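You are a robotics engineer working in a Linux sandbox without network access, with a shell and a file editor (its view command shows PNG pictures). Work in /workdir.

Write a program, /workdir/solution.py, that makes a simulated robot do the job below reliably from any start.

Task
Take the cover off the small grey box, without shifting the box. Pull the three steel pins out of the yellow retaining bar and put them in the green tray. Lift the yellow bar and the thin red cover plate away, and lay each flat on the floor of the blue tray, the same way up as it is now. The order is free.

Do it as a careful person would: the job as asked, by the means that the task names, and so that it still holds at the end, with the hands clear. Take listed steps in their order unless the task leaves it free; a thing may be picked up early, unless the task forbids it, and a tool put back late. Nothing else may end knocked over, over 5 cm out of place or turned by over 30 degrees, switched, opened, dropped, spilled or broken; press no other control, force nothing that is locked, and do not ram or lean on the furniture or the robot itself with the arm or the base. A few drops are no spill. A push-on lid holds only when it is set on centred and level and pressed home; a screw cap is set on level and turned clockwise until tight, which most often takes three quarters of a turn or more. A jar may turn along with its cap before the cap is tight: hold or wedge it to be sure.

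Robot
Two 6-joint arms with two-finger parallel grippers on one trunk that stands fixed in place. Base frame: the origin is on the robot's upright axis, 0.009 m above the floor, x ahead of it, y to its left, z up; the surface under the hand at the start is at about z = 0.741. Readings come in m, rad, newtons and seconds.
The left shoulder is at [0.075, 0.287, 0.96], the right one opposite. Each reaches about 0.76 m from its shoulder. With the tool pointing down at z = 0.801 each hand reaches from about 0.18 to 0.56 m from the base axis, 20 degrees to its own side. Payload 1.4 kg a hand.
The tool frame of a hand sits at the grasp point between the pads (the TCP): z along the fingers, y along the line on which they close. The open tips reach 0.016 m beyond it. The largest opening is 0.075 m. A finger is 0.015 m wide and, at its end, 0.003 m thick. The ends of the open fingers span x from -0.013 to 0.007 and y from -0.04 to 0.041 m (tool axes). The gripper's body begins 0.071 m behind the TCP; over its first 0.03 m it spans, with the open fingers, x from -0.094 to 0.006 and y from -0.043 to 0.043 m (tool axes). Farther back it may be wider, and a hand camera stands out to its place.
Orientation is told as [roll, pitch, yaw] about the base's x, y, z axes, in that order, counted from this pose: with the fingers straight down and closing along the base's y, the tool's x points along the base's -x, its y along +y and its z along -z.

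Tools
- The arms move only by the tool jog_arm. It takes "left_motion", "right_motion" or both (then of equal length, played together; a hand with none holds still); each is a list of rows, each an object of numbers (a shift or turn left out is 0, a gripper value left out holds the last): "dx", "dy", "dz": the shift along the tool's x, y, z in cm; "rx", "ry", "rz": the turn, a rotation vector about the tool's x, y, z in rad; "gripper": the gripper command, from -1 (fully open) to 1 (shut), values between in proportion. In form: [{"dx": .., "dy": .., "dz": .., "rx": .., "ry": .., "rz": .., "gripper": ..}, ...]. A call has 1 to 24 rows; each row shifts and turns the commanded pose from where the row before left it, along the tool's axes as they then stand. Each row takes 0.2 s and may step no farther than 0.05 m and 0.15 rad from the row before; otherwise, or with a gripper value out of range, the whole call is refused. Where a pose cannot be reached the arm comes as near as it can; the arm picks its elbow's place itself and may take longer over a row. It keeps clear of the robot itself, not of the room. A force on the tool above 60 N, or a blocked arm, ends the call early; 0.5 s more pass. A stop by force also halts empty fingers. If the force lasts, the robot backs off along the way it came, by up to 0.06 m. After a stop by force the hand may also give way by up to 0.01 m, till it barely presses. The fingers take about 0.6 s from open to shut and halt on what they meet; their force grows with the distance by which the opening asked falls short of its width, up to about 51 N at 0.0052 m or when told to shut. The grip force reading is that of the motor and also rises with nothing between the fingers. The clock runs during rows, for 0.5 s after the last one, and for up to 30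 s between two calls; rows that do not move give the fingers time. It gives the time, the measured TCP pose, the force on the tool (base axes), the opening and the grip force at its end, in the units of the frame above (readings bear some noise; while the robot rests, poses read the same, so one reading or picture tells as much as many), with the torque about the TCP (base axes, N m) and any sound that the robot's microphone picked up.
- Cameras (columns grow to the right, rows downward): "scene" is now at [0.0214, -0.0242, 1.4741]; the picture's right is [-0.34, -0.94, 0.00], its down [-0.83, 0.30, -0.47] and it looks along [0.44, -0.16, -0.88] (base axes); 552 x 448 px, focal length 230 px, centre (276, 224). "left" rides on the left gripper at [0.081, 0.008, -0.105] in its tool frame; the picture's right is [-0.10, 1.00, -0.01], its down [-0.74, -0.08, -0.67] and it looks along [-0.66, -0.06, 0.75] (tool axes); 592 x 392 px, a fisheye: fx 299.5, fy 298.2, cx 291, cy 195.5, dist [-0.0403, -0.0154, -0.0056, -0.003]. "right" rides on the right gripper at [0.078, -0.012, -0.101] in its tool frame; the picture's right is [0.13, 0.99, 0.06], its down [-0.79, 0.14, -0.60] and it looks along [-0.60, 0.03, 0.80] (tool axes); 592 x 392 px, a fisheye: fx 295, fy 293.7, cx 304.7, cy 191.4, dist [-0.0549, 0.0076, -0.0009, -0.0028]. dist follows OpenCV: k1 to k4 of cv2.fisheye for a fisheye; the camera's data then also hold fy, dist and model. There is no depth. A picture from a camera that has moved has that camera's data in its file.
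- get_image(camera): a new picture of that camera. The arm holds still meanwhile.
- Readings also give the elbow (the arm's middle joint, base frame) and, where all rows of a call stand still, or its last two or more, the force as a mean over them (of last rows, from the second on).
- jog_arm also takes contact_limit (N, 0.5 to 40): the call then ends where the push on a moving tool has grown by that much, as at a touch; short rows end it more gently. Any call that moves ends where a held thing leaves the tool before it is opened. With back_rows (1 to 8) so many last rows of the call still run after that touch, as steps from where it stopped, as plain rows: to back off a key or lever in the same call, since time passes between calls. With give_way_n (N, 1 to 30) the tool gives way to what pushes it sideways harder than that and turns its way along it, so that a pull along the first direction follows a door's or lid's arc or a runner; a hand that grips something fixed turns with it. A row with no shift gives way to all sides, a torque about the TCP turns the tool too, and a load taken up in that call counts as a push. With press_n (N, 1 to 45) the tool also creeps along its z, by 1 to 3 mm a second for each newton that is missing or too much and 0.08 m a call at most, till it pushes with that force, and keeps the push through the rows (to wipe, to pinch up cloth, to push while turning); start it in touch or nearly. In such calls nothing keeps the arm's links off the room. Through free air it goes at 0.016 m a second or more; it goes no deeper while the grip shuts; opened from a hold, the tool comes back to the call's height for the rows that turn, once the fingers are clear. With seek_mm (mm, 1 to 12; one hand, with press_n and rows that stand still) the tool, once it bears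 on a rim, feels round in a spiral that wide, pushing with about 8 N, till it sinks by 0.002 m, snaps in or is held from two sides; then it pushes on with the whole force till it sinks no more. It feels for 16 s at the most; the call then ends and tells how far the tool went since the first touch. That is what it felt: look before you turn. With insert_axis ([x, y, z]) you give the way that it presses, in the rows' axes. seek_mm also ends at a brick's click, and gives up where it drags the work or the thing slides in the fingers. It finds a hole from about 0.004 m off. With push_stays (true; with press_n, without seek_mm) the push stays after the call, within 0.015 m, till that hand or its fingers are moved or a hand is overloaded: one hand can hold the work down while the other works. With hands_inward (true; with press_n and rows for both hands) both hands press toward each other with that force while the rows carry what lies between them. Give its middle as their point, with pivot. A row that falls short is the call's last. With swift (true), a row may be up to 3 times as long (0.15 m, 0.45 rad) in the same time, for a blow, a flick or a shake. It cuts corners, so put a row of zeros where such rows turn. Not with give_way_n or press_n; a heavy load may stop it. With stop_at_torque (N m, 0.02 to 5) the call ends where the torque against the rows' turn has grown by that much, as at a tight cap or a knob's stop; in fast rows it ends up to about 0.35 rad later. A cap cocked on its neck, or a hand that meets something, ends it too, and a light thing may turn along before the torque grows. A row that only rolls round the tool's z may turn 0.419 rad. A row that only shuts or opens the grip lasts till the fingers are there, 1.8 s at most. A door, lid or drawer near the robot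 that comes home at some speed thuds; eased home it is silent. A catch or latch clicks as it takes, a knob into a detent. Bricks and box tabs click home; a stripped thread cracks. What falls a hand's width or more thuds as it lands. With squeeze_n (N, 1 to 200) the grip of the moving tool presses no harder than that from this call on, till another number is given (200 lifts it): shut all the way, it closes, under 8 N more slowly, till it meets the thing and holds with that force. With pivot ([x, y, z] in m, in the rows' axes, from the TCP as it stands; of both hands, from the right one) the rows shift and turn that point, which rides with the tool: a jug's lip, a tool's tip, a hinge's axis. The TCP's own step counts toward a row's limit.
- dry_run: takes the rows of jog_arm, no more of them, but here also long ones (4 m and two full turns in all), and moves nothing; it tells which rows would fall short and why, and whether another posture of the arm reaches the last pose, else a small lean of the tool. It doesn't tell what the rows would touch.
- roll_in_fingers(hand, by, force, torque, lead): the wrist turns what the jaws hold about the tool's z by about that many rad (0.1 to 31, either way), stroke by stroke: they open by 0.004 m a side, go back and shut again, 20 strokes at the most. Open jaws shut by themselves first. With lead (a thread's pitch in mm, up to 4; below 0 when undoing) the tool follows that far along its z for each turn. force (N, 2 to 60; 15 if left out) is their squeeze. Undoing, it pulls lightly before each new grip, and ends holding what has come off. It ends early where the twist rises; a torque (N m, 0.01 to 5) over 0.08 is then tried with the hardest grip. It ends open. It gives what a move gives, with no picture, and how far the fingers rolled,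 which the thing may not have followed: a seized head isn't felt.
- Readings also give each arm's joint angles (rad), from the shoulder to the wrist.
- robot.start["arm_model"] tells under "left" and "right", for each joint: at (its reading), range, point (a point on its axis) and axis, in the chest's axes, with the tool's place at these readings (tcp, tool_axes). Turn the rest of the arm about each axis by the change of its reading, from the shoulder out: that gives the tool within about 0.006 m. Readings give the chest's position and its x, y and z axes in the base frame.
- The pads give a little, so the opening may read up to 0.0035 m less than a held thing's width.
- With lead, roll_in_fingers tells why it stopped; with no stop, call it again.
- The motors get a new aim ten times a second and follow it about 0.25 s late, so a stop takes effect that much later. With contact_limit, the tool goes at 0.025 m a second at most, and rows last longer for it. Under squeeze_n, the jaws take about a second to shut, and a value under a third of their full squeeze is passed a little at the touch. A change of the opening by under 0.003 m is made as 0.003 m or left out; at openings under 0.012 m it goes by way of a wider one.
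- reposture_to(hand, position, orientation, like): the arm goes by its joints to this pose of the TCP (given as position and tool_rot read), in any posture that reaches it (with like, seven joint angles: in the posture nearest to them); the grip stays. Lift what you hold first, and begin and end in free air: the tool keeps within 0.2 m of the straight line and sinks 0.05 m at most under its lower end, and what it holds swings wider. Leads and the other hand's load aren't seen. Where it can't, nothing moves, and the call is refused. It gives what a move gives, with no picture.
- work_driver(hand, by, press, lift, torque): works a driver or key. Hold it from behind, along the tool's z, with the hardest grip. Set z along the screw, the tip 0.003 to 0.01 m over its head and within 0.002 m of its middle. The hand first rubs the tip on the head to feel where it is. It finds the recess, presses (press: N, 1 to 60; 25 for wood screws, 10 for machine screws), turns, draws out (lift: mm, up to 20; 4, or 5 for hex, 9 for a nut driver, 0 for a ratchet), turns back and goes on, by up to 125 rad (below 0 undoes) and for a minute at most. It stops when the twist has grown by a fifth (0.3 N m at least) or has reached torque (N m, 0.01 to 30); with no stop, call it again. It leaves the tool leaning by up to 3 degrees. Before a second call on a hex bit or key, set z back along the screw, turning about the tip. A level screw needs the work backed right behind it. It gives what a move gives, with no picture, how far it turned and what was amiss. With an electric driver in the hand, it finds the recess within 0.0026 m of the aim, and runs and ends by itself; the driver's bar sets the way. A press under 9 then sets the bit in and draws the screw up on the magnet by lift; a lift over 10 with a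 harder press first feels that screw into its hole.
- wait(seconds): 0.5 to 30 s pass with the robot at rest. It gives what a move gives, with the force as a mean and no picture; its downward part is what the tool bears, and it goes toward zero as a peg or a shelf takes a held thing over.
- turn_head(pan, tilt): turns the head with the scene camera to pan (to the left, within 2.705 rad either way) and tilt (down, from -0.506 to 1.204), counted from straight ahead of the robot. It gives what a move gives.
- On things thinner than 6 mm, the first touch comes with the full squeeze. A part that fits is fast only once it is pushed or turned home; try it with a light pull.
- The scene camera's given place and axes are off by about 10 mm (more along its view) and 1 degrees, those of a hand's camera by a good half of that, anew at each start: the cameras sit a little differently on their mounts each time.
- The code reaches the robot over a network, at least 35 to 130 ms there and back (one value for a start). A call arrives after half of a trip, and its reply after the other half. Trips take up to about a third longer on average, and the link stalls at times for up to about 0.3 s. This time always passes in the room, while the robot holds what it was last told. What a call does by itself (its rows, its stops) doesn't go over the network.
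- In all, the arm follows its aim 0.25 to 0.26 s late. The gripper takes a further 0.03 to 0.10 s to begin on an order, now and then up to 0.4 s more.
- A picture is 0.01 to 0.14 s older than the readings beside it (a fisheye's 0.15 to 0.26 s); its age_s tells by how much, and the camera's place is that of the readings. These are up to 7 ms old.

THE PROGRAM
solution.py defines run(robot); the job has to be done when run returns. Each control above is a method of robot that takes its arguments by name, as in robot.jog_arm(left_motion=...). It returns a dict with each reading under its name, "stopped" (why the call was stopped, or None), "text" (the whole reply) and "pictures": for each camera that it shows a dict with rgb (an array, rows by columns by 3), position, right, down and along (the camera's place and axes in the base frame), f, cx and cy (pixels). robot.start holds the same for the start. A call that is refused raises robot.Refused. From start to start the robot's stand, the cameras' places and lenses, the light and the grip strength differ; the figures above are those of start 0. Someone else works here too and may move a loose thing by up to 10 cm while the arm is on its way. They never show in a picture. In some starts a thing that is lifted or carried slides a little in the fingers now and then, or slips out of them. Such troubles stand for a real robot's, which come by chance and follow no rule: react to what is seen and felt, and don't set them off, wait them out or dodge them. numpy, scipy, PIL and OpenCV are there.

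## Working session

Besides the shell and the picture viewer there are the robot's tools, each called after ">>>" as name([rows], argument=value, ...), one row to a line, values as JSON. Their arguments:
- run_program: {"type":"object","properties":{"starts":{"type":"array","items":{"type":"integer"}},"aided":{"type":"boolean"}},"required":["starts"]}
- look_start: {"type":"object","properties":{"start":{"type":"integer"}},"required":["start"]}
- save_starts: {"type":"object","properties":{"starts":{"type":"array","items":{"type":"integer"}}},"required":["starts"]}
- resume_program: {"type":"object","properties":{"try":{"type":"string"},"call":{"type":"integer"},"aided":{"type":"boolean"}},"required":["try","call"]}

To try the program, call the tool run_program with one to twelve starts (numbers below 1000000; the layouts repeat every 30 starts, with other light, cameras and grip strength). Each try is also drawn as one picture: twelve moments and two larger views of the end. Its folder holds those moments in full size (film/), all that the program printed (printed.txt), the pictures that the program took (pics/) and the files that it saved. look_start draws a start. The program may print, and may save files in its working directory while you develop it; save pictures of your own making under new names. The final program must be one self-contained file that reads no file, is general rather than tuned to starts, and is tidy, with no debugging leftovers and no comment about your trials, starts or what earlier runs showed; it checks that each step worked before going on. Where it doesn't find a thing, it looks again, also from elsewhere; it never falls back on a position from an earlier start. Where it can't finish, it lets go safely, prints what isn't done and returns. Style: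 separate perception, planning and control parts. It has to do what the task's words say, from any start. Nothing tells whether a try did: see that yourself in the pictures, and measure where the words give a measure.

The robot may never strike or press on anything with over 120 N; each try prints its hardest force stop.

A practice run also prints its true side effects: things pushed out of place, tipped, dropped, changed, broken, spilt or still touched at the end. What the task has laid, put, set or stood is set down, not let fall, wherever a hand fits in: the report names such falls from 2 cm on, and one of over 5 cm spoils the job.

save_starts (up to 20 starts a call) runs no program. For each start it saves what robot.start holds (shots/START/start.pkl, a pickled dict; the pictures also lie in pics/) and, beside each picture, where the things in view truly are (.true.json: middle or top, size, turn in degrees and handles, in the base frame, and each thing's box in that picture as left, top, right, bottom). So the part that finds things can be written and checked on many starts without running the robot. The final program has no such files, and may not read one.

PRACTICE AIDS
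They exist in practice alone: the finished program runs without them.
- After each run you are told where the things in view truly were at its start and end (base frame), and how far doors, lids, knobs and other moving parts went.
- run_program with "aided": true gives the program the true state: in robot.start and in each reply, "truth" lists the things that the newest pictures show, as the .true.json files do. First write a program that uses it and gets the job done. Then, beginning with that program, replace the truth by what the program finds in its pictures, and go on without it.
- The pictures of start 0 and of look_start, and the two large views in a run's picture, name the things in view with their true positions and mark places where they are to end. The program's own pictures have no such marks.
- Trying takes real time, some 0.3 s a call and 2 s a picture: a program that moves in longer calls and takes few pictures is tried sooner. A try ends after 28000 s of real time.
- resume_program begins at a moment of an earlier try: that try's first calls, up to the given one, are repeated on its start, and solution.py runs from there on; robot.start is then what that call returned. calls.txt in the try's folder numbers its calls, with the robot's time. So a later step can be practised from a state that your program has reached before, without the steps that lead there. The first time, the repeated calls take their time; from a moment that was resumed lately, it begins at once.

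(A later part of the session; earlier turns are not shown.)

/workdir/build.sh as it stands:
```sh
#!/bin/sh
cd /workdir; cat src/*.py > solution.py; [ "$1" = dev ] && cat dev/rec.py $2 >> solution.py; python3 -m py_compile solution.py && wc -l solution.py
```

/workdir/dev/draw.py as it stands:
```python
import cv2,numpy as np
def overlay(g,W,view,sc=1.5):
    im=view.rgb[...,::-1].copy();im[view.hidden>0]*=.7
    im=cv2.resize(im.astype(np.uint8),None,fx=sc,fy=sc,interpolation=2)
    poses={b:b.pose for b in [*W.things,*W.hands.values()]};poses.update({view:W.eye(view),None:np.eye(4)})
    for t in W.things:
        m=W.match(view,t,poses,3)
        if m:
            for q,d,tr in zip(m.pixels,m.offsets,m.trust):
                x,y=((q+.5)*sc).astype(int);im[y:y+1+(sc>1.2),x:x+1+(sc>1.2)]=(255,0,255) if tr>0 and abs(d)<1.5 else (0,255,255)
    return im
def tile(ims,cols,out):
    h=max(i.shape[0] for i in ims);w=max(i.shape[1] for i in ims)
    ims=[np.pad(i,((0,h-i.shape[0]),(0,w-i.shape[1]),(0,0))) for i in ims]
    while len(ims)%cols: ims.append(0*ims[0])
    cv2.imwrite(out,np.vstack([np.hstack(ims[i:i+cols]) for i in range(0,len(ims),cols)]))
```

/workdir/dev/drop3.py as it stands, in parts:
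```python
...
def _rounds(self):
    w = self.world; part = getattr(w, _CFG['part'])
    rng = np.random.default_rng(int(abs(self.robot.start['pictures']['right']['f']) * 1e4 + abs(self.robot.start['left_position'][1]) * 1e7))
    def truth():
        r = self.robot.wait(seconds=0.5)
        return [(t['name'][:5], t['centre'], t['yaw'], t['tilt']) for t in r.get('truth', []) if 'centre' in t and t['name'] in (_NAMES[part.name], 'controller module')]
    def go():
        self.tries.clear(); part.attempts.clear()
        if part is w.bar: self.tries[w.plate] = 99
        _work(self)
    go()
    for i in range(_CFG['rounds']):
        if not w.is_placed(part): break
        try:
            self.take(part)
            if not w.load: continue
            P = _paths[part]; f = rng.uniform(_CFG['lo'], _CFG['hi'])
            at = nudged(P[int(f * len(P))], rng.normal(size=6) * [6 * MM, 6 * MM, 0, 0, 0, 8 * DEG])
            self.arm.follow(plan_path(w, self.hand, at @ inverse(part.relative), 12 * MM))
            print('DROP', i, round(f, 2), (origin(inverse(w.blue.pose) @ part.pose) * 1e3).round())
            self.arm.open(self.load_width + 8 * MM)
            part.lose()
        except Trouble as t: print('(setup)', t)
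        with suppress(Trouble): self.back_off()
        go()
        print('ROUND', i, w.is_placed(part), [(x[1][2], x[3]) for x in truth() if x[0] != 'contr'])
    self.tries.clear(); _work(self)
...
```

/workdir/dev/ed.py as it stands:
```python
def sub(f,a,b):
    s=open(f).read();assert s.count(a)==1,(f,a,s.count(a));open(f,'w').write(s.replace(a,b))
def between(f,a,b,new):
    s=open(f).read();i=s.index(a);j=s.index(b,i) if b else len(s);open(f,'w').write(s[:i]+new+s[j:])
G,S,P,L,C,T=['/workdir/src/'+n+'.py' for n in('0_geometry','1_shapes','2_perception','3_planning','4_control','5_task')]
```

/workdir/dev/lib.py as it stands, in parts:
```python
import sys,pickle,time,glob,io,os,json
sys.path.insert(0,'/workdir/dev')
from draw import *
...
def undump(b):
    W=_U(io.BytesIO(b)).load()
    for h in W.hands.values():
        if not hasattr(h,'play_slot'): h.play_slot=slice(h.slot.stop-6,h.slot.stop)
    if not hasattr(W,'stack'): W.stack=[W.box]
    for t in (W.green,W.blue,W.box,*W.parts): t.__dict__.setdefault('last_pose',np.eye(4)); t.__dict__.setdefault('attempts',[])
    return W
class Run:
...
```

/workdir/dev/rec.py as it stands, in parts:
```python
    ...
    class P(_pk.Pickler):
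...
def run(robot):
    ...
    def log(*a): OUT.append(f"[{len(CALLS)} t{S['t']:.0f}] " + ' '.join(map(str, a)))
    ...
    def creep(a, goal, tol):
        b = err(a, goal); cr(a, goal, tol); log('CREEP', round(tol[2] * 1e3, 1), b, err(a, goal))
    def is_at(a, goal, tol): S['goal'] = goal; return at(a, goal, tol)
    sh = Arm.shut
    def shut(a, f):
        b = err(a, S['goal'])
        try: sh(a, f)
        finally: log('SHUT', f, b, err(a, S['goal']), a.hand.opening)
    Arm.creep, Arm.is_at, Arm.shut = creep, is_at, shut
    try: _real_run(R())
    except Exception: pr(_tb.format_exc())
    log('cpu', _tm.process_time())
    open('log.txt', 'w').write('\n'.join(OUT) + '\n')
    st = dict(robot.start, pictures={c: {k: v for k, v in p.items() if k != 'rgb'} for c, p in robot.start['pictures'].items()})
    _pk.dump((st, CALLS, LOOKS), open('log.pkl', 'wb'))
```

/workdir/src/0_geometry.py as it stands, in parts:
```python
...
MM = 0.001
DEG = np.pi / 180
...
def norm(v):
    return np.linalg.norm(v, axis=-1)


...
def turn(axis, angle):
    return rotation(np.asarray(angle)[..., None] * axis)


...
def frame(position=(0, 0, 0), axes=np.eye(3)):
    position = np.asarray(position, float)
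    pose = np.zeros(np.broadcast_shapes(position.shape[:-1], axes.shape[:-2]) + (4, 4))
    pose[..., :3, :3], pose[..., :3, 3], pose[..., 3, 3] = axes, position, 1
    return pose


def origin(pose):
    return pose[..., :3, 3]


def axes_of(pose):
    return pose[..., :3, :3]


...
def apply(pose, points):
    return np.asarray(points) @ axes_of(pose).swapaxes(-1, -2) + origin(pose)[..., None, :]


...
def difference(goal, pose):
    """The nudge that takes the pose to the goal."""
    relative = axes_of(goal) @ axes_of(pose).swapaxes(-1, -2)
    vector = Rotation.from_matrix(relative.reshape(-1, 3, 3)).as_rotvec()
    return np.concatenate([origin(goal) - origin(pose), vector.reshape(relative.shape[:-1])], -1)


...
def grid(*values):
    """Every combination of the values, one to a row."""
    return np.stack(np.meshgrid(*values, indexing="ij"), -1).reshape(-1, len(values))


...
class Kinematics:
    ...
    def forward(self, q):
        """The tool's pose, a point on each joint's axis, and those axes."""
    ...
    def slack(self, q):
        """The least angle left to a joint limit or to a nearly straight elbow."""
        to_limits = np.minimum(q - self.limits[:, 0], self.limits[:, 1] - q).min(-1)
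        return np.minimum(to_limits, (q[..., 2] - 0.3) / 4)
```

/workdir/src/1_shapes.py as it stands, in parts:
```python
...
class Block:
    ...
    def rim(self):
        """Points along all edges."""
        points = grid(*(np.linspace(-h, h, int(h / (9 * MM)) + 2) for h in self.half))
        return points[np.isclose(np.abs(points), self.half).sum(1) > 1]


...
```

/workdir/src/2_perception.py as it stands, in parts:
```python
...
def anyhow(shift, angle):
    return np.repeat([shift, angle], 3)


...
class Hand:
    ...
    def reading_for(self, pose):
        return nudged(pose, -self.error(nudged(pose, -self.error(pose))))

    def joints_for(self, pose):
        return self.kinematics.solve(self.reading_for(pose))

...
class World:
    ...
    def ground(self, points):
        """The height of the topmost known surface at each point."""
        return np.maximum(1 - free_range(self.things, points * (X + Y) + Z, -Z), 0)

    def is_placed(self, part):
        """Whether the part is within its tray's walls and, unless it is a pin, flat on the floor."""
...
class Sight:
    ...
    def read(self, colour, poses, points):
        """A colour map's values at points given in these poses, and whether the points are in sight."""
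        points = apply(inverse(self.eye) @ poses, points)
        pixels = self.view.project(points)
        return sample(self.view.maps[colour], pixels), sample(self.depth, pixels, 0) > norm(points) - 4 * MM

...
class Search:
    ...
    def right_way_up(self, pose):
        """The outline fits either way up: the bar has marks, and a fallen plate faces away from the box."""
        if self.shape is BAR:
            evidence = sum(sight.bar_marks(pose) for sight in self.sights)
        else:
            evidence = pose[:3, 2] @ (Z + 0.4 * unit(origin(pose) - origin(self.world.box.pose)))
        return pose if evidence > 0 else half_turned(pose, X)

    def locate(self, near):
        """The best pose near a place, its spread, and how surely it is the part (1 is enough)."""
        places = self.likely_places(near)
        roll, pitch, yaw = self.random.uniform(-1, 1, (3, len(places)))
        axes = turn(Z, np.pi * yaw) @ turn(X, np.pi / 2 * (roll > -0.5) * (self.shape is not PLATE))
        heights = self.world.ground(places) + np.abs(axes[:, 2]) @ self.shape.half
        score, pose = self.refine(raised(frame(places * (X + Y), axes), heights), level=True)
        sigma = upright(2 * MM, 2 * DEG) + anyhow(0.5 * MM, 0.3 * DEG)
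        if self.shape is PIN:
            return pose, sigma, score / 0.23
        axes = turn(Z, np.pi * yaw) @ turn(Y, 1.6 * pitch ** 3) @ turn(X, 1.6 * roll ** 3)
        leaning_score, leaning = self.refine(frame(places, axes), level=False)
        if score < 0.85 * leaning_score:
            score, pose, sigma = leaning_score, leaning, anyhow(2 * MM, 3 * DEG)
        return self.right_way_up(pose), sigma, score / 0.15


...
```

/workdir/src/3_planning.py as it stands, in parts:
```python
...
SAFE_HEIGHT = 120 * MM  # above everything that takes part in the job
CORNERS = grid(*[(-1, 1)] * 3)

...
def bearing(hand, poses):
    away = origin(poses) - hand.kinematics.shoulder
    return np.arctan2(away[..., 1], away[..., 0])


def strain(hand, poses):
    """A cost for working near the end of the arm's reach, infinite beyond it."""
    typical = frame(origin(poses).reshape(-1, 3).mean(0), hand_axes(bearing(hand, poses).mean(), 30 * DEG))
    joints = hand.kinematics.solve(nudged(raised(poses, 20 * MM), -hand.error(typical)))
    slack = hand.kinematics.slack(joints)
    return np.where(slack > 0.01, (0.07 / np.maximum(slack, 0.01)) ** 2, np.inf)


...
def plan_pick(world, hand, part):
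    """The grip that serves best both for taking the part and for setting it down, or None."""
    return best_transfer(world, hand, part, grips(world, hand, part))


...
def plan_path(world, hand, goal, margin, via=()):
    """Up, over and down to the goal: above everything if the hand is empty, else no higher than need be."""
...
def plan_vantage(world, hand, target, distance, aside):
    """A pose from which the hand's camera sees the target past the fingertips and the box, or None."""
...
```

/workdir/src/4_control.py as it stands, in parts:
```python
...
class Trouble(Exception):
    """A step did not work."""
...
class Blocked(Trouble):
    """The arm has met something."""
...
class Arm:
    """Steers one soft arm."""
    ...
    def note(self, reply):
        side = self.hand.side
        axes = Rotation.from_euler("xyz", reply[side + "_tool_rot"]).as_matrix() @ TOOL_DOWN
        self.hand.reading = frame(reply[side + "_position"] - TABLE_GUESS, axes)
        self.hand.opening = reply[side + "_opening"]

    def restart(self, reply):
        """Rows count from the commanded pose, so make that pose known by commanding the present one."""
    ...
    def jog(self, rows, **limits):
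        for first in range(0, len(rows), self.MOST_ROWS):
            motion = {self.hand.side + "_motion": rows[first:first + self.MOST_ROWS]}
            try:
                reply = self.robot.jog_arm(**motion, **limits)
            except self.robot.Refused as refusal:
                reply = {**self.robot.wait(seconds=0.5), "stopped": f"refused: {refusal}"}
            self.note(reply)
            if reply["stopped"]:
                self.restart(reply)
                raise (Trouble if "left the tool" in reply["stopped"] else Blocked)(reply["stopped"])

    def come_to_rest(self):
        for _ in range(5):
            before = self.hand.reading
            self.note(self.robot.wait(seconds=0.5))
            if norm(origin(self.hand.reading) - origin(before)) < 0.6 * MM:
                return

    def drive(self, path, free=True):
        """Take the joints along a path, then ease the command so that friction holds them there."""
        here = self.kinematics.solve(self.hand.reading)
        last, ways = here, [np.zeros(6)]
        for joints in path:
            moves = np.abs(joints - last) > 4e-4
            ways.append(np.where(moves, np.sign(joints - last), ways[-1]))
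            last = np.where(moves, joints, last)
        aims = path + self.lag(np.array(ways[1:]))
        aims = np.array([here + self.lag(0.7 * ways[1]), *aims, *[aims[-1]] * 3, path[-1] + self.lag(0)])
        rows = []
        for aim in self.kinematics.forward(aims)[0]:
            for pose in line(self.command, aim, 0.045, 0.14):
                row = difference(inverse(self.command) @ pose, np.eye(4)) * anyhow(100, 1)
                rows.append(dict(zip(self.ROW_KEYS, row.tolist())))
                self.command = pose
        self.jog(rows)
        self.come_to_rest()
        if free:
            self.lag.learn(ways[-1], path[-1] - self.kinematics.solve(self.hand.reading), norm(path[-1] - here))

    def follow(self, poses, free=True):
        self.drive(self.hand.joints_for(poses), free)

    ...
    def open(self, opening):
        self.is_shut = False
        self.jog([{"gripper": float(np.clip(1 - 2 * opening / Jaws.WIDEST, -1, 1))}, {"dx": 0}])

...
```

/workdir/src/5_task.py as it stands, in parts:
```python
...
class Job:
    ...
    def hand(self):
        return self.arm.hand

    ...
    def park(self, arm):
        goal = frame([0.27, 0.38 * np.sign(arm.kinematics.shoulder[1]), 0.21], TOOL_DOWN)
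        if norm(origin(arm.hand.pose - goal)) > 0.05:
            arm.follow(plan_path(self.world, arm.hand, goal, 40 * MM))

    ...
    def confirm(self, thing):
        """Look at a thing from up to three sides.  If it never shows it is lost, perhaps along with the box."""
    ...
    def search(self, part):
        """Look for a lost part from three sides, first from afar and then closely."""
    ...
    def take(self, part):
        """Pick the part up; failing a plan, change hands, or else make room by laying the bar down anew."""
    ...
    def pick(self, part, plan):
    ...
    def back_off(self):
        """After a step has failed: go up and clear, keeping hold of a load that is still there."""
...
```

```bash
cd /workdir && f(){ grep -v "shut\|SHIFTED" runs/030_start$1/log.txt | awk -F'[][ ]' -v a=$2 -v b=$3 '$2>=a&&$2<=b' | sed "s/pin1.*//; s/\['.*'\]//" | cut -c1-190; }; f 177 350 376; echo; f 173 385 425; echo; f 175 770 822
```

```text
[351 t544] CREEP 0.6 [-1.2 -2.1  0.7 -0.  -0.1  0.1] [-0.9 -2.4 -2.   0.3 -0.1 -0.1]
[353 t547] CREEP 0.6 [-0.9 -2.4 -2.   0.3 -0.1 -0.1] [-0.6 -0.9 -1.2  0.6 -0.3 -0.1]
[355 t550] CREEP 0.6 [-0.6 -0.9 -1.2  0.6 -0.3 -0.1] [-0.7 -0.8 -1.7  0.5 -0.3 -0.1]
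[357 t553] CREEP 0.6 [-0.7 -0.8 -1.7  0.5 -0.3 -0.1] [-0.9 -2.1 -0.   0.3 -0.3  0.1]
[358 t553] look 72   | gre:0.96/27 blu:1.00/128 gre:0.91/78 red:0.40/124 yel:1.00/100 
[359 t556] SHUT 15 [-0.7 -2.2 -0.1  0.2 -0.3  0. ] [-0.3 -2.6 -1.8  0.2 -0.4  0. ] 0.0591
[360 t556] look 73   | gre:1.00/25 blu:1.00/127 gre:0.92/86 red:0.48/87 yel:1.00/101 
[363 t560] look 74   | gre:1.00/30 blu:1.00/123 gre:0.92/93 red:0.89/83 yel:0.99/100 
[363 t560] plan_place red plate right cost 7.80 w 60/60 lean 19/33 head 133/27 grip [-2.7 -2.2 12.9] spot [42. 30. -1.] yaw 75 tilt 0 q3 0.45/0.60 cpu 0.1
[367 t568] look 75  MISSING grey box | gre:- blu:1.00/172 gre:0.28/122 red:0.83/86 yel:1.00/173 
[370 t573] CREEP 6.0 [-14.7   2.9 -11.5  -1.   -5.5  -0.5] [-33.9   5.6 -12.   -0.6  -3.    0.2]
[372 t576] CREEP 6.0 [-33.9   5.6 -12.   -0.6  -3.    0.2] [-33.8   5.3  -8.8  -0.2  -1.3  -0.1]
[374 t578] CREEP 6.0 [-33.8   5.3  -8.8  -0.2  -1.3  -0.1] [-36.    5.7 -16.4  -0.3  -2.3  -0.1]
[376 t581] CREEP 6.0 [-36.    5.7 -16.4  -0.3  -2.3  -0.1] [-38.4   5.8 -17.    0.2  -0.2  -0. ]

[385 t654] CREEP 6.0 [ 1.4  3.6 -2.2  3.3 -0.9 -1.5] [-3.  -2.6 -6.4 -0.1  0.4 -0.3]
[387 t657] CREEP 6.0 [-3.  -2.6 -6.4 -0.1  0.4 -0.3] [-2.3 -2.2 -4.5 -0.2  0.3  0. ]
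[390 t661] CREEP 6.0 [-2.3 -2.2 -4.5 -0.2  0.3  0. ] [-1.7 -1.6 -4.  -0.2  0.   0. ]
[393 t664] look 90  MISSING red plate | gre:- blu:1.00/94 gre:0.68/186 red:0.10/67 yel:0.88/52 
[394 t667] SHUT 15 [ 2.   0.1  0.5  0.2 -0.2  0.2] [ 1.3 -0.1  1.4  0.1  0.1 -0. ] 0.0592
[395 t667] look 91  MISSING red plate | gre:- blu:1.00/94 gre:0.71/188 red:0.06/47 yel:0.93/58 
[398 t671] look 92   | gre:- blu:0.74/125 gre:0.88/191 red:0.41/76 yel:0.97/79 
[401 t680] PRINT DROP 3 0.52 [-84. 122.  29.]
[410 t696] look 93   | gre:1.00/149 blu:1.00/83 gre:0.61/134 yel:0.98/48 
[413 t701] look 94   | gre:- blu:0.97/172 gre:0.48/150 yel:1.00/124 
[416 t706] look 95  MISSING pin 1 | gre:1.00/127 blu:0.97/124 gre:0.46/172 yel:1.00/94 
[419 t712] look 96  MISSING grey box | gre:1.00/55 blu:0.94/116 gre:0.40/158 yel:1.00/82 
[422 t717] look 97   | gre:1.00/23 blu:0.96/120 gre:0.52/174 yel:1.00/92 
[425 t723] look 98   | gre:1.00/100 blu:0.98/119 gre:0.74/168 yel:1.00/116 
[425 t723] LOCATE red plate [ 552.4 -104.3    2.2] yaw -84 tilt 6 sure 1.7 cpu 2.1 [([0.549, -0.104, 0.752], -85.0, 0)]

[773 t1218] look 146   | gre:1.00/93 blu:1.00/136 gre:0.84/150 red:1.00/40 yel:1.00/126 
[773 t1218] plan_pick red plate right cost 74.37 w 60/75 lean 21/30 head -48/30 grip [ 0.   2.2 16.8] spot [36. 30. -1.] yaw 75 tilt 5 q3 0.98/0.60 cpu 0.6
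[778 t1227] look 147   | gre:- blu:0.94/78 gre:0.77/139 red:- yel:1.00/98 
[780 t1231] CREEP 6.0 [17.8 70.4  2.9 25.9  2.2 -5.2] [12.9 57.1  6.7 24.4  2.1 -2.7]
[782 t1234] CREEP 6.0 [12.9 57.1  6.7 24.4  2.1 -2.7] [ 9.8 57.4  8.7 24.4  0.6 -1.6]
[784 t1238] CREEP 6.0 [ 9.8 57.4  8.7 24.4  0.6 -1.6] [ 6.6 56.1  6.5 23.5 -0.2 -0.6]
[786 t1242] CREEP 6.0 [ 6.6 56.1  6.5 23.5 -0.2 -0.6] [ 4.1 57.8  1.6 23.1 -0.9 -0. ]
[788 t1245] CREEP 6.0 [ 4.1 57.8  1.6 23.1 -0.9 -0. ] [ 3.4 58.1  1.5 23.3 -1.8  0.5]
[791 t1251] look 148   | gre:- blu:0.93/80 gre:0.42/114 red:- yel:1.00/81 
[793 t1255] CREEP 0.6 [16.9 89.2 19.4 30.5  1.8 -3. ] [10.5 62.2 17.5 25.4  1.  -1.1]
[795 t1259] CREEP 0.6 [10.5 62.2 17.5 25.4  1.  -1.1] [ 9.3 61.5 17.4 25.2 -0.5 -0.5]
[797 t1263] CREEP 0.6 [ 9.3 61.5 17.4 25.2 -0.5 -0.5] [ 7.1 70.5 18.1 26.7 -1.7  0.3]
[799 t1267] CREEP 0.6 [ 7.1 70.5 18.1 26.7 -1.7  0.3] [ 6.2 72.4 18.3 27.  -2.1  0.6]
[801 t1271] CREEP 0.6 [ 6.2 72.4 18.3 27.  -2.1  0.6] [10.7 72.6 17.4 26.3 -2.9  1.1]
[801 t1271] PRINT Trouble: the fingers did not get round the red plate
[809 t1288] look 149  MISSING grey box | gre:1.00/99 blu:0.99/141 gre:0.19/192 red:0.67/60 yel:1.00/128 
[809 t1288] plan_pick red plate right cost 53.03 w 40/48 lean 33/35 head 38/0 grip [-24.5   0.   16.4] spot [36. 24. -1.] yaw -45 tilt 0 q3 1.77/1.02 cpu 0.7
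[813 t1297] look 150   | gre:1.00/50 blu:0.90/127 gre:0.64/160 red:0.99/160 yel:1.00/146 
[815 t1301] CREEP 6.0 [ 51.9 -10.4  18.7   6.9 -11.8   6.4] [ 37.   -6.7  24.9   4.2 -13.6   7.6]
[817 t1304] CREEP 6.0 [ 37.   -6.7  24.9   4.2 -13.6   7.6] [ 37.   -1.   23.    3.7 -13.4   7.1]
[819 t1308] CREEP 6.0 [ 37.   -1.   23.    3.7 -13.4   7.1] [ 31.8   4.2  19.7   3.9 -12.5   7.1]
[821 t1311] CREEP 6.0 [ 31.8   4.2  19.7   3.9 -12.5   7.1] [ 37.    8.3  24.1   3.8 -13.1   6.5]
```

```bash
cd /workdir && python3 - <<'E'
import sys; sys.path.insert(0,'/workdir/dev')
from ed import *
sub(L,"""CORNERS = grid(""","""LEAST_SLACK = 0.02  # rad, kept from the joints' limits
CORNERS = grid(""")
sub(L,"""    return np.where(slack > 0.01, (0.07 / np.maximum(slack, 0.01)) ** 2, np.inf)
""",'''    return np.where(slack > LEAST_SLACK, (0.07 / np.maximum(slack, LEAST_SLACK)) ** 2, np.inf)


def plan_joints(hand, poses):
    """Joint angles along a path; where the arm cannot take a pose, the fingers lean outward as far as need be."""
    leaning = turn(turn(Z, bearing(hand, poses)) @ -Y, np.arange(50)[:, None] * DEG)
    joints = hand.joints_for(frame(origin(poses), leaning @ axes_of(poses)))
    joints[..., -1] = np.clip(joints[..., -1], *(hand.kinematics.limits[-1] + LEAST_SLACK * np.array([1.1, -1.1])))
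    return joints[np.minimum(hand.kinematics.slack(joints), LEAST_SLACK).argmax(0), np.arange(len(poses))]
''')
sub(C,"""                raise (Trouble if "left the tool" in reply["stopped"] else Blocked)(reply["stopped"])
""","""                raise (Trouble if "left the tool" in reply["stopped"] else Blocked)(reply["stopped"])
            if "out of reach" in reply["text"]:
                self.restart(reply)
                raise Trouble("the path has left the arm's reach")
""")
sub(C,"""            self.note(self.robot.wait(seconds=0.5))
            if norm(origin(self.hand.reading) - origin(before)) < 0.6 * MM:
                return
""","""            self.note(reply := self.robot.wait(seconds=0.5))
            if norm(origin(self.hand.reading - before)) < 0.6 * MM:
                break
        if (np.abs(difference(goal, self.hand.reading)) > anyhow(20 * MM, 8 * DEG)).any():
            self.restart(reply)
            raise Blocked("the hand has not got to where it was sent")
""")
sub(C,"def come_to_rest(self):","def come_to_rest(self, goal):")
sub(C,"        self.come_to_rest()\n","        self.come_to_rest(self.kinematics.forward(path[-1])[0])\n")
sub(C,"self.drive(self.hand.joints_for(poses), free)","self.drive(plan_joints(self.hand, poses), free)")
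sub('/workdir/dev/rec.py',"    Arm.creep, Arm.is_at, Arm.shut = creep, is_at, shut\n","""    Arm.creep, Arm.is_at, Arm.shut = creep, is_at, shut
    rest, pj = Arm.come_to_rest, plan_joints
    def come_to_rest(a, goal):
        try: rest(a, goal)
        finally:
            e = difference(a.hand.reading, goal) / anyhow(MM, DEG)
            if (np.abs(e) > anyhow(9, 3.5)).any(): log('ARRIVE', e)
    def joints(h, poses):
        q = pj(h, poses); e = norm(difference(h.kinematics.forward(q)[0], h.reading_for(poses))[:, 3:]).max() / DEG
        if e > 0.5: log('EASED', round(e, 1), round(h.kinematics.slack(q).min(), 3), 'step', round(np.abs(np.diff(q, axis=0, prepend=q[:1])).max(), 2))
        return q
    Arm.come_to_rest, globals()['plan_joints'] = come_to_rest, joints
""")
E
cat > dev/ease.py <<'E'
import sys; sys.path.insert(0,'/workdir/dev')
from lib import *
np.set_printoptions(precision=2)
R=Run('030_start170');W=undump(R.looks[106]['after']);h=W.hands['right']
a=Arm.__new__(Arm);a.hand=h;a.note(R.calls[392][2])
g=plan_vantage(W,h,origin(h.pose)*(X+Y),.25,.7);P=plan_path(W,h,g,.03)
t=time.process_time();q=plan_joints(h,P);print(time.process_time()-t)
e=difference(h.kinematics.forward(q)[0],h.reading_for(P))
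for i in range(len(P)): print(origin(P[i])*1e3,q[i],round(norm(e[i,:3])*1e3,1),round(norm(e[i,3:])/DEG,1))
E
OMP_NUM_THREADS=1 python3 dev/ease.py; awk 'length>120' src/*.py
```

```text
0.014781585000000041
[503.15 -87.18  65.92] [0.44 1.17 0.64 1.46 1.79 1.91] 0.3 2.0
[503.15 -87.18  92.96] [0.44 1.09 0.68 1.46 1.79 1.91] 0.5 4.0
[503.15 -87.18 120.  ] [0.44 1.03 0.68 1.48 1.79 1.91] 0.7 6.0
[502.17 -88.63 120.  ] [0.44 1.05 0.64 1.5  1.78 1.81] 0.6 5.0
[501.19 -90.08 120.  ] [0.43 1.03 0.68 1.46 1.78 1.7 ] 0.6 5.0
[500.21 -91.53 120.  ] [0.43 1.06 0.63 1.49 1.77 1.6 ] 0.5 4.0
[499.23 -92.98 120.  ] [0.42 1.09 0.57 1.51 1.76 1.5 ] 0.4 3.0
[498.25 -94.43 120.  ] [0.42 1.08 0.59 1.49 1.75 1.39] 0.4 3.0
[497.27 -95.88 120.  ] [0.41 1.07 0.61 1.46 1.74 1.29] 0.4 3.0
[496.29 -97.32 120.  ] [0.41 1.11 0.53 1.51 1.72 1.19] 0.3 2.0
[495.31 -98.77 120.  ] [0.4  1.11 0.54 1.49 1.71 1.09] 0.3 2.0
[ 494.33 -100.22  120.  ] [0.4  1.11 0.55 1.48 1.69 0.99] 0.3 2.0
[ 493.35 -101.67  120.  ] [0.4  1.11 0.55 1.47 1.68 0.89] 0.3 2.0
[ 492.37 -103.12  120.  ] [0.39 1.11 0.54 1.46 1.66 0.8 ] 0.3 2.0
[ 491.39 -104.57  120.  ] [0.39 1.11 0.54 1.46 1.64 0.7 ] 0.3 2.0
[ 490.41 -106.02  120.  ] [0.39 1.12 0.53 1.46 1.62 0.6 ] 0.3 2.0
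[ 489.43 -107.47  120.  ] [0.39 1.13 0.51 1.47 1.6  0.51] 0.3 2.0
[ 488.45 -108.91  120.  ] [0.39 1.13 0.5  1.47 1.6  0.41] 0.2 1.0
[ 487.47 -110.36  120.  ] [0.4  1.14 0.5  1.48 1.59 0.32] 0.0 0.0
[ 486.49 -111.81  120.  ] [0.4  1.08 0.6  1.41 1.58 0.22] 0.0 0.0
[ 485.51 -113.26  120.  ] [0.4  1.04 0.68 1.36 1.57 0.13] 0.0 0.0
[ 484.53 -114.71  120.  ] [0.41 1.   0.75 1.31 1.56 0.04] 0.0 0.0
[ 483.55 -116.16  120.  ] [ 0.41  0.97  0.82  1.27  1.55 -0.06] 0.0 0.0
[ 482.57 -117.61  120.  ] [ 0.41  0.93  0.88  1.23  1.54 -0.15] 0.0 0.0
[ 481.59 -119.06  120.  ] [ 0.41  0.9   0.93  1.19  1.52 -0.25] 0.0 0.0
[ 480.61 -120.5   120.  ] [ 0.41  0.87  0.98  1.16  1.51 -0.34] 0.0 0.0
[ 479.63 -121.95  120.  ] [ 0.41  0.85  1.03  1.13  1.49 -0.44] 0.0 0.0
[ 478.65 -123.4   120.  ] [ 0.41  0.82  1.08  1.11  1.47 -0.54] 0.0 0.0
[ 477.67 -124.85  120.  ] [ 0.41  0.8   1.12  1.08  1.46 -0.63] 0.0 0.0
[ 476.69 -126.3   121.84] [ 0.41  0.77  1.15  1.07  1.44 -0.73] 0.0 0.0
[ 475.71 -127.75  121.84] [ 0.41  0.75  1.19  1.05  1.42 -0.83] 0.0 0.0
[ 475.71 -127.75  121.84] [ 0.41  0.75  1.19  1.05  1.42 -0.83] 0.0 0.0
```

```bash
cd /workdir && for s in 173 175 176; do echo == $s; grep -v "shut \|SHIFTED" runs/030_start$s/log.txt | grep -B9 "no good hold" | grep "plan_pick\|SHUT\|PRINT" | cut -c1-170; done; echo; grep -v "shut \|SHIFTED" runs/030_start172/log.txt | grep -m1 -B16 "did not get round" | sed "s/pin1.*//; s/\['.*'\]//" | cut -c1-170
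```

```text
== 173
[179 t296] SHUT 15 [-0.7  1.1  0.4  0.3  0.3  0. ] [ 0.  -0.2  2.4 -0.1  0.1  0.1] 0.0392
[180 t296] PRINT Trouble: the fingers have no good hold on the red plate
[350 t582] PRINT ROUND 0 True [(0.756, 0)]
[350 t582] plan_pick red plate right cost 17.76 w 40/48 lean 44/45 head 40/40 grip [-6.4  0.  15.6] spot [24. 30. -1.] yaw -45 tilt 0 q3 0.67/0.82 cpu 0.3
[359 t602] SHUT 15 [ 0.3 -1.  -0.   0.1 -0.1 -0.1] [ 1.6 -1.8  4.9 -0.2 -0.4 -0.1] 0.0
[360 t602] PRINT (setup) the fingers have no good hold on the red plate
== 175
[204 t308] SHUT 15 [ 1.3  1.   0.2 -0.1  0.1  0.2] [ 2.6  0.6  2.4 -0.2 -0.2  0.2] 0.039
[205 t308] PRINT (setup) the fingers have no good hold on the red plate
[302 t459] PRINT ROUND 1 True [(0.761, 0)]
[302 t459] plan_pick red plate right cost 8.38 w 40/48 lean 34/35 head 44/44 grip [-9.2  0.  16.4] spot [36. 36. -1.] yaw 0 tilt 0 q3 0.82/0.87 cpu 0.2
[313 t478] SHUT 15 [0.4 0.3 0.5 0.  0.1 0.1] [ 1.7  0.1  2.3 -0.1 -0.1  0.1] 0.039
[314 t478] PRINT (setup) the fingers have no good hold on the red plate
== 176
[187 t295] plan_pick red plate right cost 7.96 w 40/48 lean 34/35 head 45/45 grip [-9.2  0.  16.4] spot [36. 36. -1.] yaw 0 tilt 0 q3 0.88/0.95 cpu 0.2
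[200 t317] SHUT 15 [ 0.7 -1.2 -0.  -0.1  0.   0.1] [ 1.1 -1.3  1.6 -0.2  0.1 -0. ] 0.0391
[201 t317] PRINT (setup) the fingers have no good hold on the red plate

[282 t439] CREEP 0.6 [-0.  -0.4  1.8 -0.3  0.2 -0. ] [-0.3 -0.2  1.7 -0.3  0.2 -0. ]
[284 t442] CREEP 0.6 [-0.3 -0.2  1.7 -0.3  0.2 -0. ] [-0.4 -0.3  1.8 -0.2  0.2  0.1]
[286 t445] CREEP 0.6 [-0.4 -0.3  1.8 -0.2  0.2  0.1] [-0.  -0.4  1.7 -0.3  0.1  0. ]
[288 t448] CREEP 0.6 [-0.  -0.4  1.7 -0.3  0.1  0. ] [ 0.  -0.4  1.8 -0.2  0.1  0.1]
[289 t448] look 69   | gre:1.00/43 blu:1.00/22 gre:0.84/118 red:1.00/126 yel:1.00/1 
[291 t451] CREEP 0.6 [-0.1 -0.1  1.7 -0.1  0.2  0.1] [-0.2 -0.3  1.6 -0.5  0.1  0. ]
[293 t454] CREEP 0.6 [-0.2 -0.3  1.6 -0.5  0.1  0. ] [ 0.3 -0.8  2.   0.3  0.   0.1]
[295 t457] CREEP 0.6 [ 0.3 -0.8  2.   0.3  0.   0.1] [-0.  -0.6  1.9  0.   0.3  0. ]
[297 t460] CREEP 0.6 [-0.  -0.6  1.9  0.   0.3  0. ] [-0.2 -0.5  1.7 -0.1  0.2 -0.1]
[299 t462] CREEP 0.6 [-0.2 -0.5  1.7 -0.1  0.2 -0.1] [-0.1 -0.5  1.8 -0.2  0.2 -0. ]
[300 t462] look 70   | gre:1.00/43 blu:1.00/22 gre:0.80/118 red:1.00/124 yel:1.00/1 
[302 t465] CREEP 0.6 [-0.1 -0.3  1.8 -0.   0.4  0.1] [ 0.  -0.5  1.8 -0.2  0.2  0. ]
[304 t468] CREEP 0.6 [ 0.  -0.5  1.8 -0.2  0.2  0. ] [-0.2 -0.6  2.  -0.2  0.3  0. ]
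[306 t471] CREEP 0.6 [-0.2 -0.6  2.  -0.2  0.3  0. ] [-0.1 -0.4  1.9 -0.4  0.3  0.1]
[308 t474] CREEP 0.6 [-0.1 -0.4  1.9 -0.4  0.3  0.1] [-0.  -0.5  1.9 -0.2  0.2  0. ]
[310 t477] CREEP 0.6 [-0.  -0.5  1.9 -0.2  0.2  0. ] [-0.1 -0.4  1.9 -0.4  0.2  0.1]
[310 t477] PRINT Trouble: the fingers did not get round the red plate
```

```bash
cd /workdir && cat > dev/loc.py <<'E'
import re,glob,sys
for f in sorted(glob.glob('/workdir/runs/*/log.txt')):
    if f.split('/')[3]<sys.argv[1]: continue
    L=open(f).read().split('\n');k=0
    for i,l in enumerate(L):
        if m:=re.search(r'\] look (\d+)',l): k=m.group(1)
        m=re.search(r'LOCATE (red|yel).*?\[ *([-\d. ]+)\] yaw (-?\d+) tilt (\d+) sure ([-\d.]+).*\], (-?[\d.]+), (\d+)\)',l)
        if m and float(m.group(5))>=1 and "'search'" not in ''.join(L[i+1:i+3]):
            t,T=int(m.group(4)),int(m.group(7))
            if 0<t<89 or 0<T<89: print(f.split('/')[3],k,m.group(1),'z',m.group(2).split()[2],'tilt',t,'true',T,'sure',m.group(5))
E
python3 dev/loc.py 018; grep -B30 -m1 "did not get round" runs/030_start172/log.txt | head -0; grep "LOCATE\|plan_pick red" runs/030_start172/log.txt | sed -n 3,7p | cut -c1-190
```

```text
018_start32 59 red z 1.4 tilt 4 true 0 sure 2.4
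018_start32 62 red z 1. tilt 3 true 0 sure 2.6
018_start32 78 red z 0.8 tilt 7 true 0 sure 3.5
020_start49 89 red z 8.6 tilt 16 true 16 sure 3.8
022_start67 62 red z 0.5 tilt 10 true 0 sure 3.2
022_start68 42 yel z 21.2 tilt 26 true 5 sure 3.5
022_start68 62 red z 10.6 tilt 22 true 20 sure 3.8
022_start71 41 yel z 59. tilt 54 true 53 sure 2.9
022_start71 61 red z 15.5 tilt 5 true 0 sure 3.6
022_start72 44 yel z 16.7 tilt 7 true 7 sure 3.3
026_start148 57 yel z 10.1 tilt 8 true 0 sure 2.4
026_start148 63 yel z 10.3 tilt 8 true 0 sure 2.4
026_start151 40 yel z 42.7 tilt 31 true 32 sure 3.0
026_start153 51 red z 18.2 tilt 7 true 5 sure 3.8
029_start300018 41 yel z 40.2 tilt 26 true 28 sure 3.0
030_start170 106 red z 9.8 tilt 21 true 16 sure 1.2
030_start171 81 red z -15.8 tilt 33 true 0 sure 1.0
030_start171 118 red z 7.9 tilt 9 true 0 sure 3.1
030_start172 64 red z -0.2 tilt 9 true 0 sure 3.1
030_start172 96 red z 10.6 tilt 13 true 10 sure 3.7
030_start172 119 red z 10.2 tilt 10 true 14 sure 3.2
030_start172 148 red z 16.2 tilt 0 true 1 sure 2.8
030_start172 158 red z 9.6 tilt 25 true 21 sure 3.4
030_start173 72 red z 0.1 tilt 6 true 0 sure 3.4
030_start173 101 red z -1.9 tilt 4 true 0 sure 2.5
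030_start173 107 red z -2.1 tilt 4 true 0 sure 2.5
030_start173 113 red z -2.6 tilt 4 true 0 sure 2.5
030_start173 119 red z -1.8 tilt 4 true 0 sure 2.5
030_start174 86 red z -0.3 tilt 42 true 0 sure 1.9
030_start174 150 red z -2.3 tilt 5 true 0 sure 3.3
030_start175 67 red z 17.8 tilt 5 true 5 sure 4.0
030_start175 143 red z -1.5 tilt 12 true 0 sure 2.0
030_start175 172 red z -0.5 tilt 2 true 0 sure 3.5
030_start176 68 red z 17.8 tilt 7 true 5 sure 3.3
030_start176 90 red z 13.4 tilt 14 true 14 sure 3.6
030_start176 114 red z 10.5 tilt 13 true 12 sure 3.6
030_start176 136 red z 10.5 tilt 34 true 28 sure 3.6
030_start177 61 red z 7.9 tilt 24 true 21 sure 3.6
[237 t364] LOCATE red plate [ 427.5 -143.     0.3] yaw 44 tilt 11 sure 3.0 cpu 2.1 [([0.422, -0.139, 0.76], -136.0, 0)]
[246 t384] LOCATE red plate [ 427.5 -143.2   -0.2] yaw 44 tilt 9 sure 3.1 cpu 2.1 [([0.422, -0.139, 0.76], -136.0, 0)]
[246 t384] plan_pick red plate right cost 26.79 w 60/68 lean 4/10 head 134/132 grip [ 0.  13.8 15.4] spot [24. 42. -1.] yaw 0 tilt 0 q3 1.68/0.50 cpu 0.5
[319 t496] plan_pick red plate right cost 10.75 w 60/68 lean 13/15 head 133/42 grip [-0.  -5.6 16.6] spot [-48. -30.  -1.] yaw -90 tilt 0 q3 1.62/0.81 cpu 0.4
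[384 t589] plan_pick red plate right cost 54.90 w 60/68 lean 29/30 head 42/42 grip [-0.  -3.  16.7] spot [48. 24. -1.] yaw -90 tilt 0 q3 1.29/0.81 cpu 0.6
```

```bash
cd /workdir && python3 - <<'E'
import sys; sys.path.insert(0,'/workdir/dev')
from ed import *
sub(P,"""        if score < 0.85 * leaning_score:
            score, pose, sigma = leaning_score, leaning, anyhow(2 * MM, 3 * DEG)
        return self.right_way_up(pose), sigma, score / 0.15
""","""        flat_height = self.world.ground(apply(leaning, self.shape.rim())).min() + self.shape.half.min()
        if score < 0.85 * leaning_score and origin(leaning)[2] > flat_height + 2.5 * MM:
            score, pose, sigma = leaning_score, leaning, anyhow(2 * MM, 3 * DEG)
        elif norm(origin(leaning - pose)) < 10 * MM:
            score = max(score, leaning_score)
        return self.right_way_up(pose), sigma, score / 0.15
""")
sub('/workdir/dev/drop3.py',"""            self.take(part)
            if not w.load: continue
""","""            if self.hand.side == 'left': self.park(self.arm); self.arms.reverse()
            for _ in range(3):
                try: self.pick(part, plan_pick(w, self.hand, part)); break
                except (Trouble, AttributeError):
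                    with suppress(Trouble): self.back_off(); self.confirm(part)
                    if not part.known: break
            if not w.load: go(); continue
""")
sub('/workdir/dev/drop3.py',"[6 * MM, 6 * MM, 0, 0, 0, 8 * DEG]","[4 * MM, 4 * MM, 0, 0, 0, 8 * DEG]")
sub('/workdir/dev/drop3.py',"        print('ROUND', i, w.is_placed(part), [(x[1][2], x[3]) for x in truth() if x[0] != 'contr'])","        if not w.is_placed(part) or any(x[3] for x in truth()): print('ROUND', i, w.is_placed(part), truth())")
E
./build.sh dev dev/drop3.py
```

```text
1942 solution.py
```

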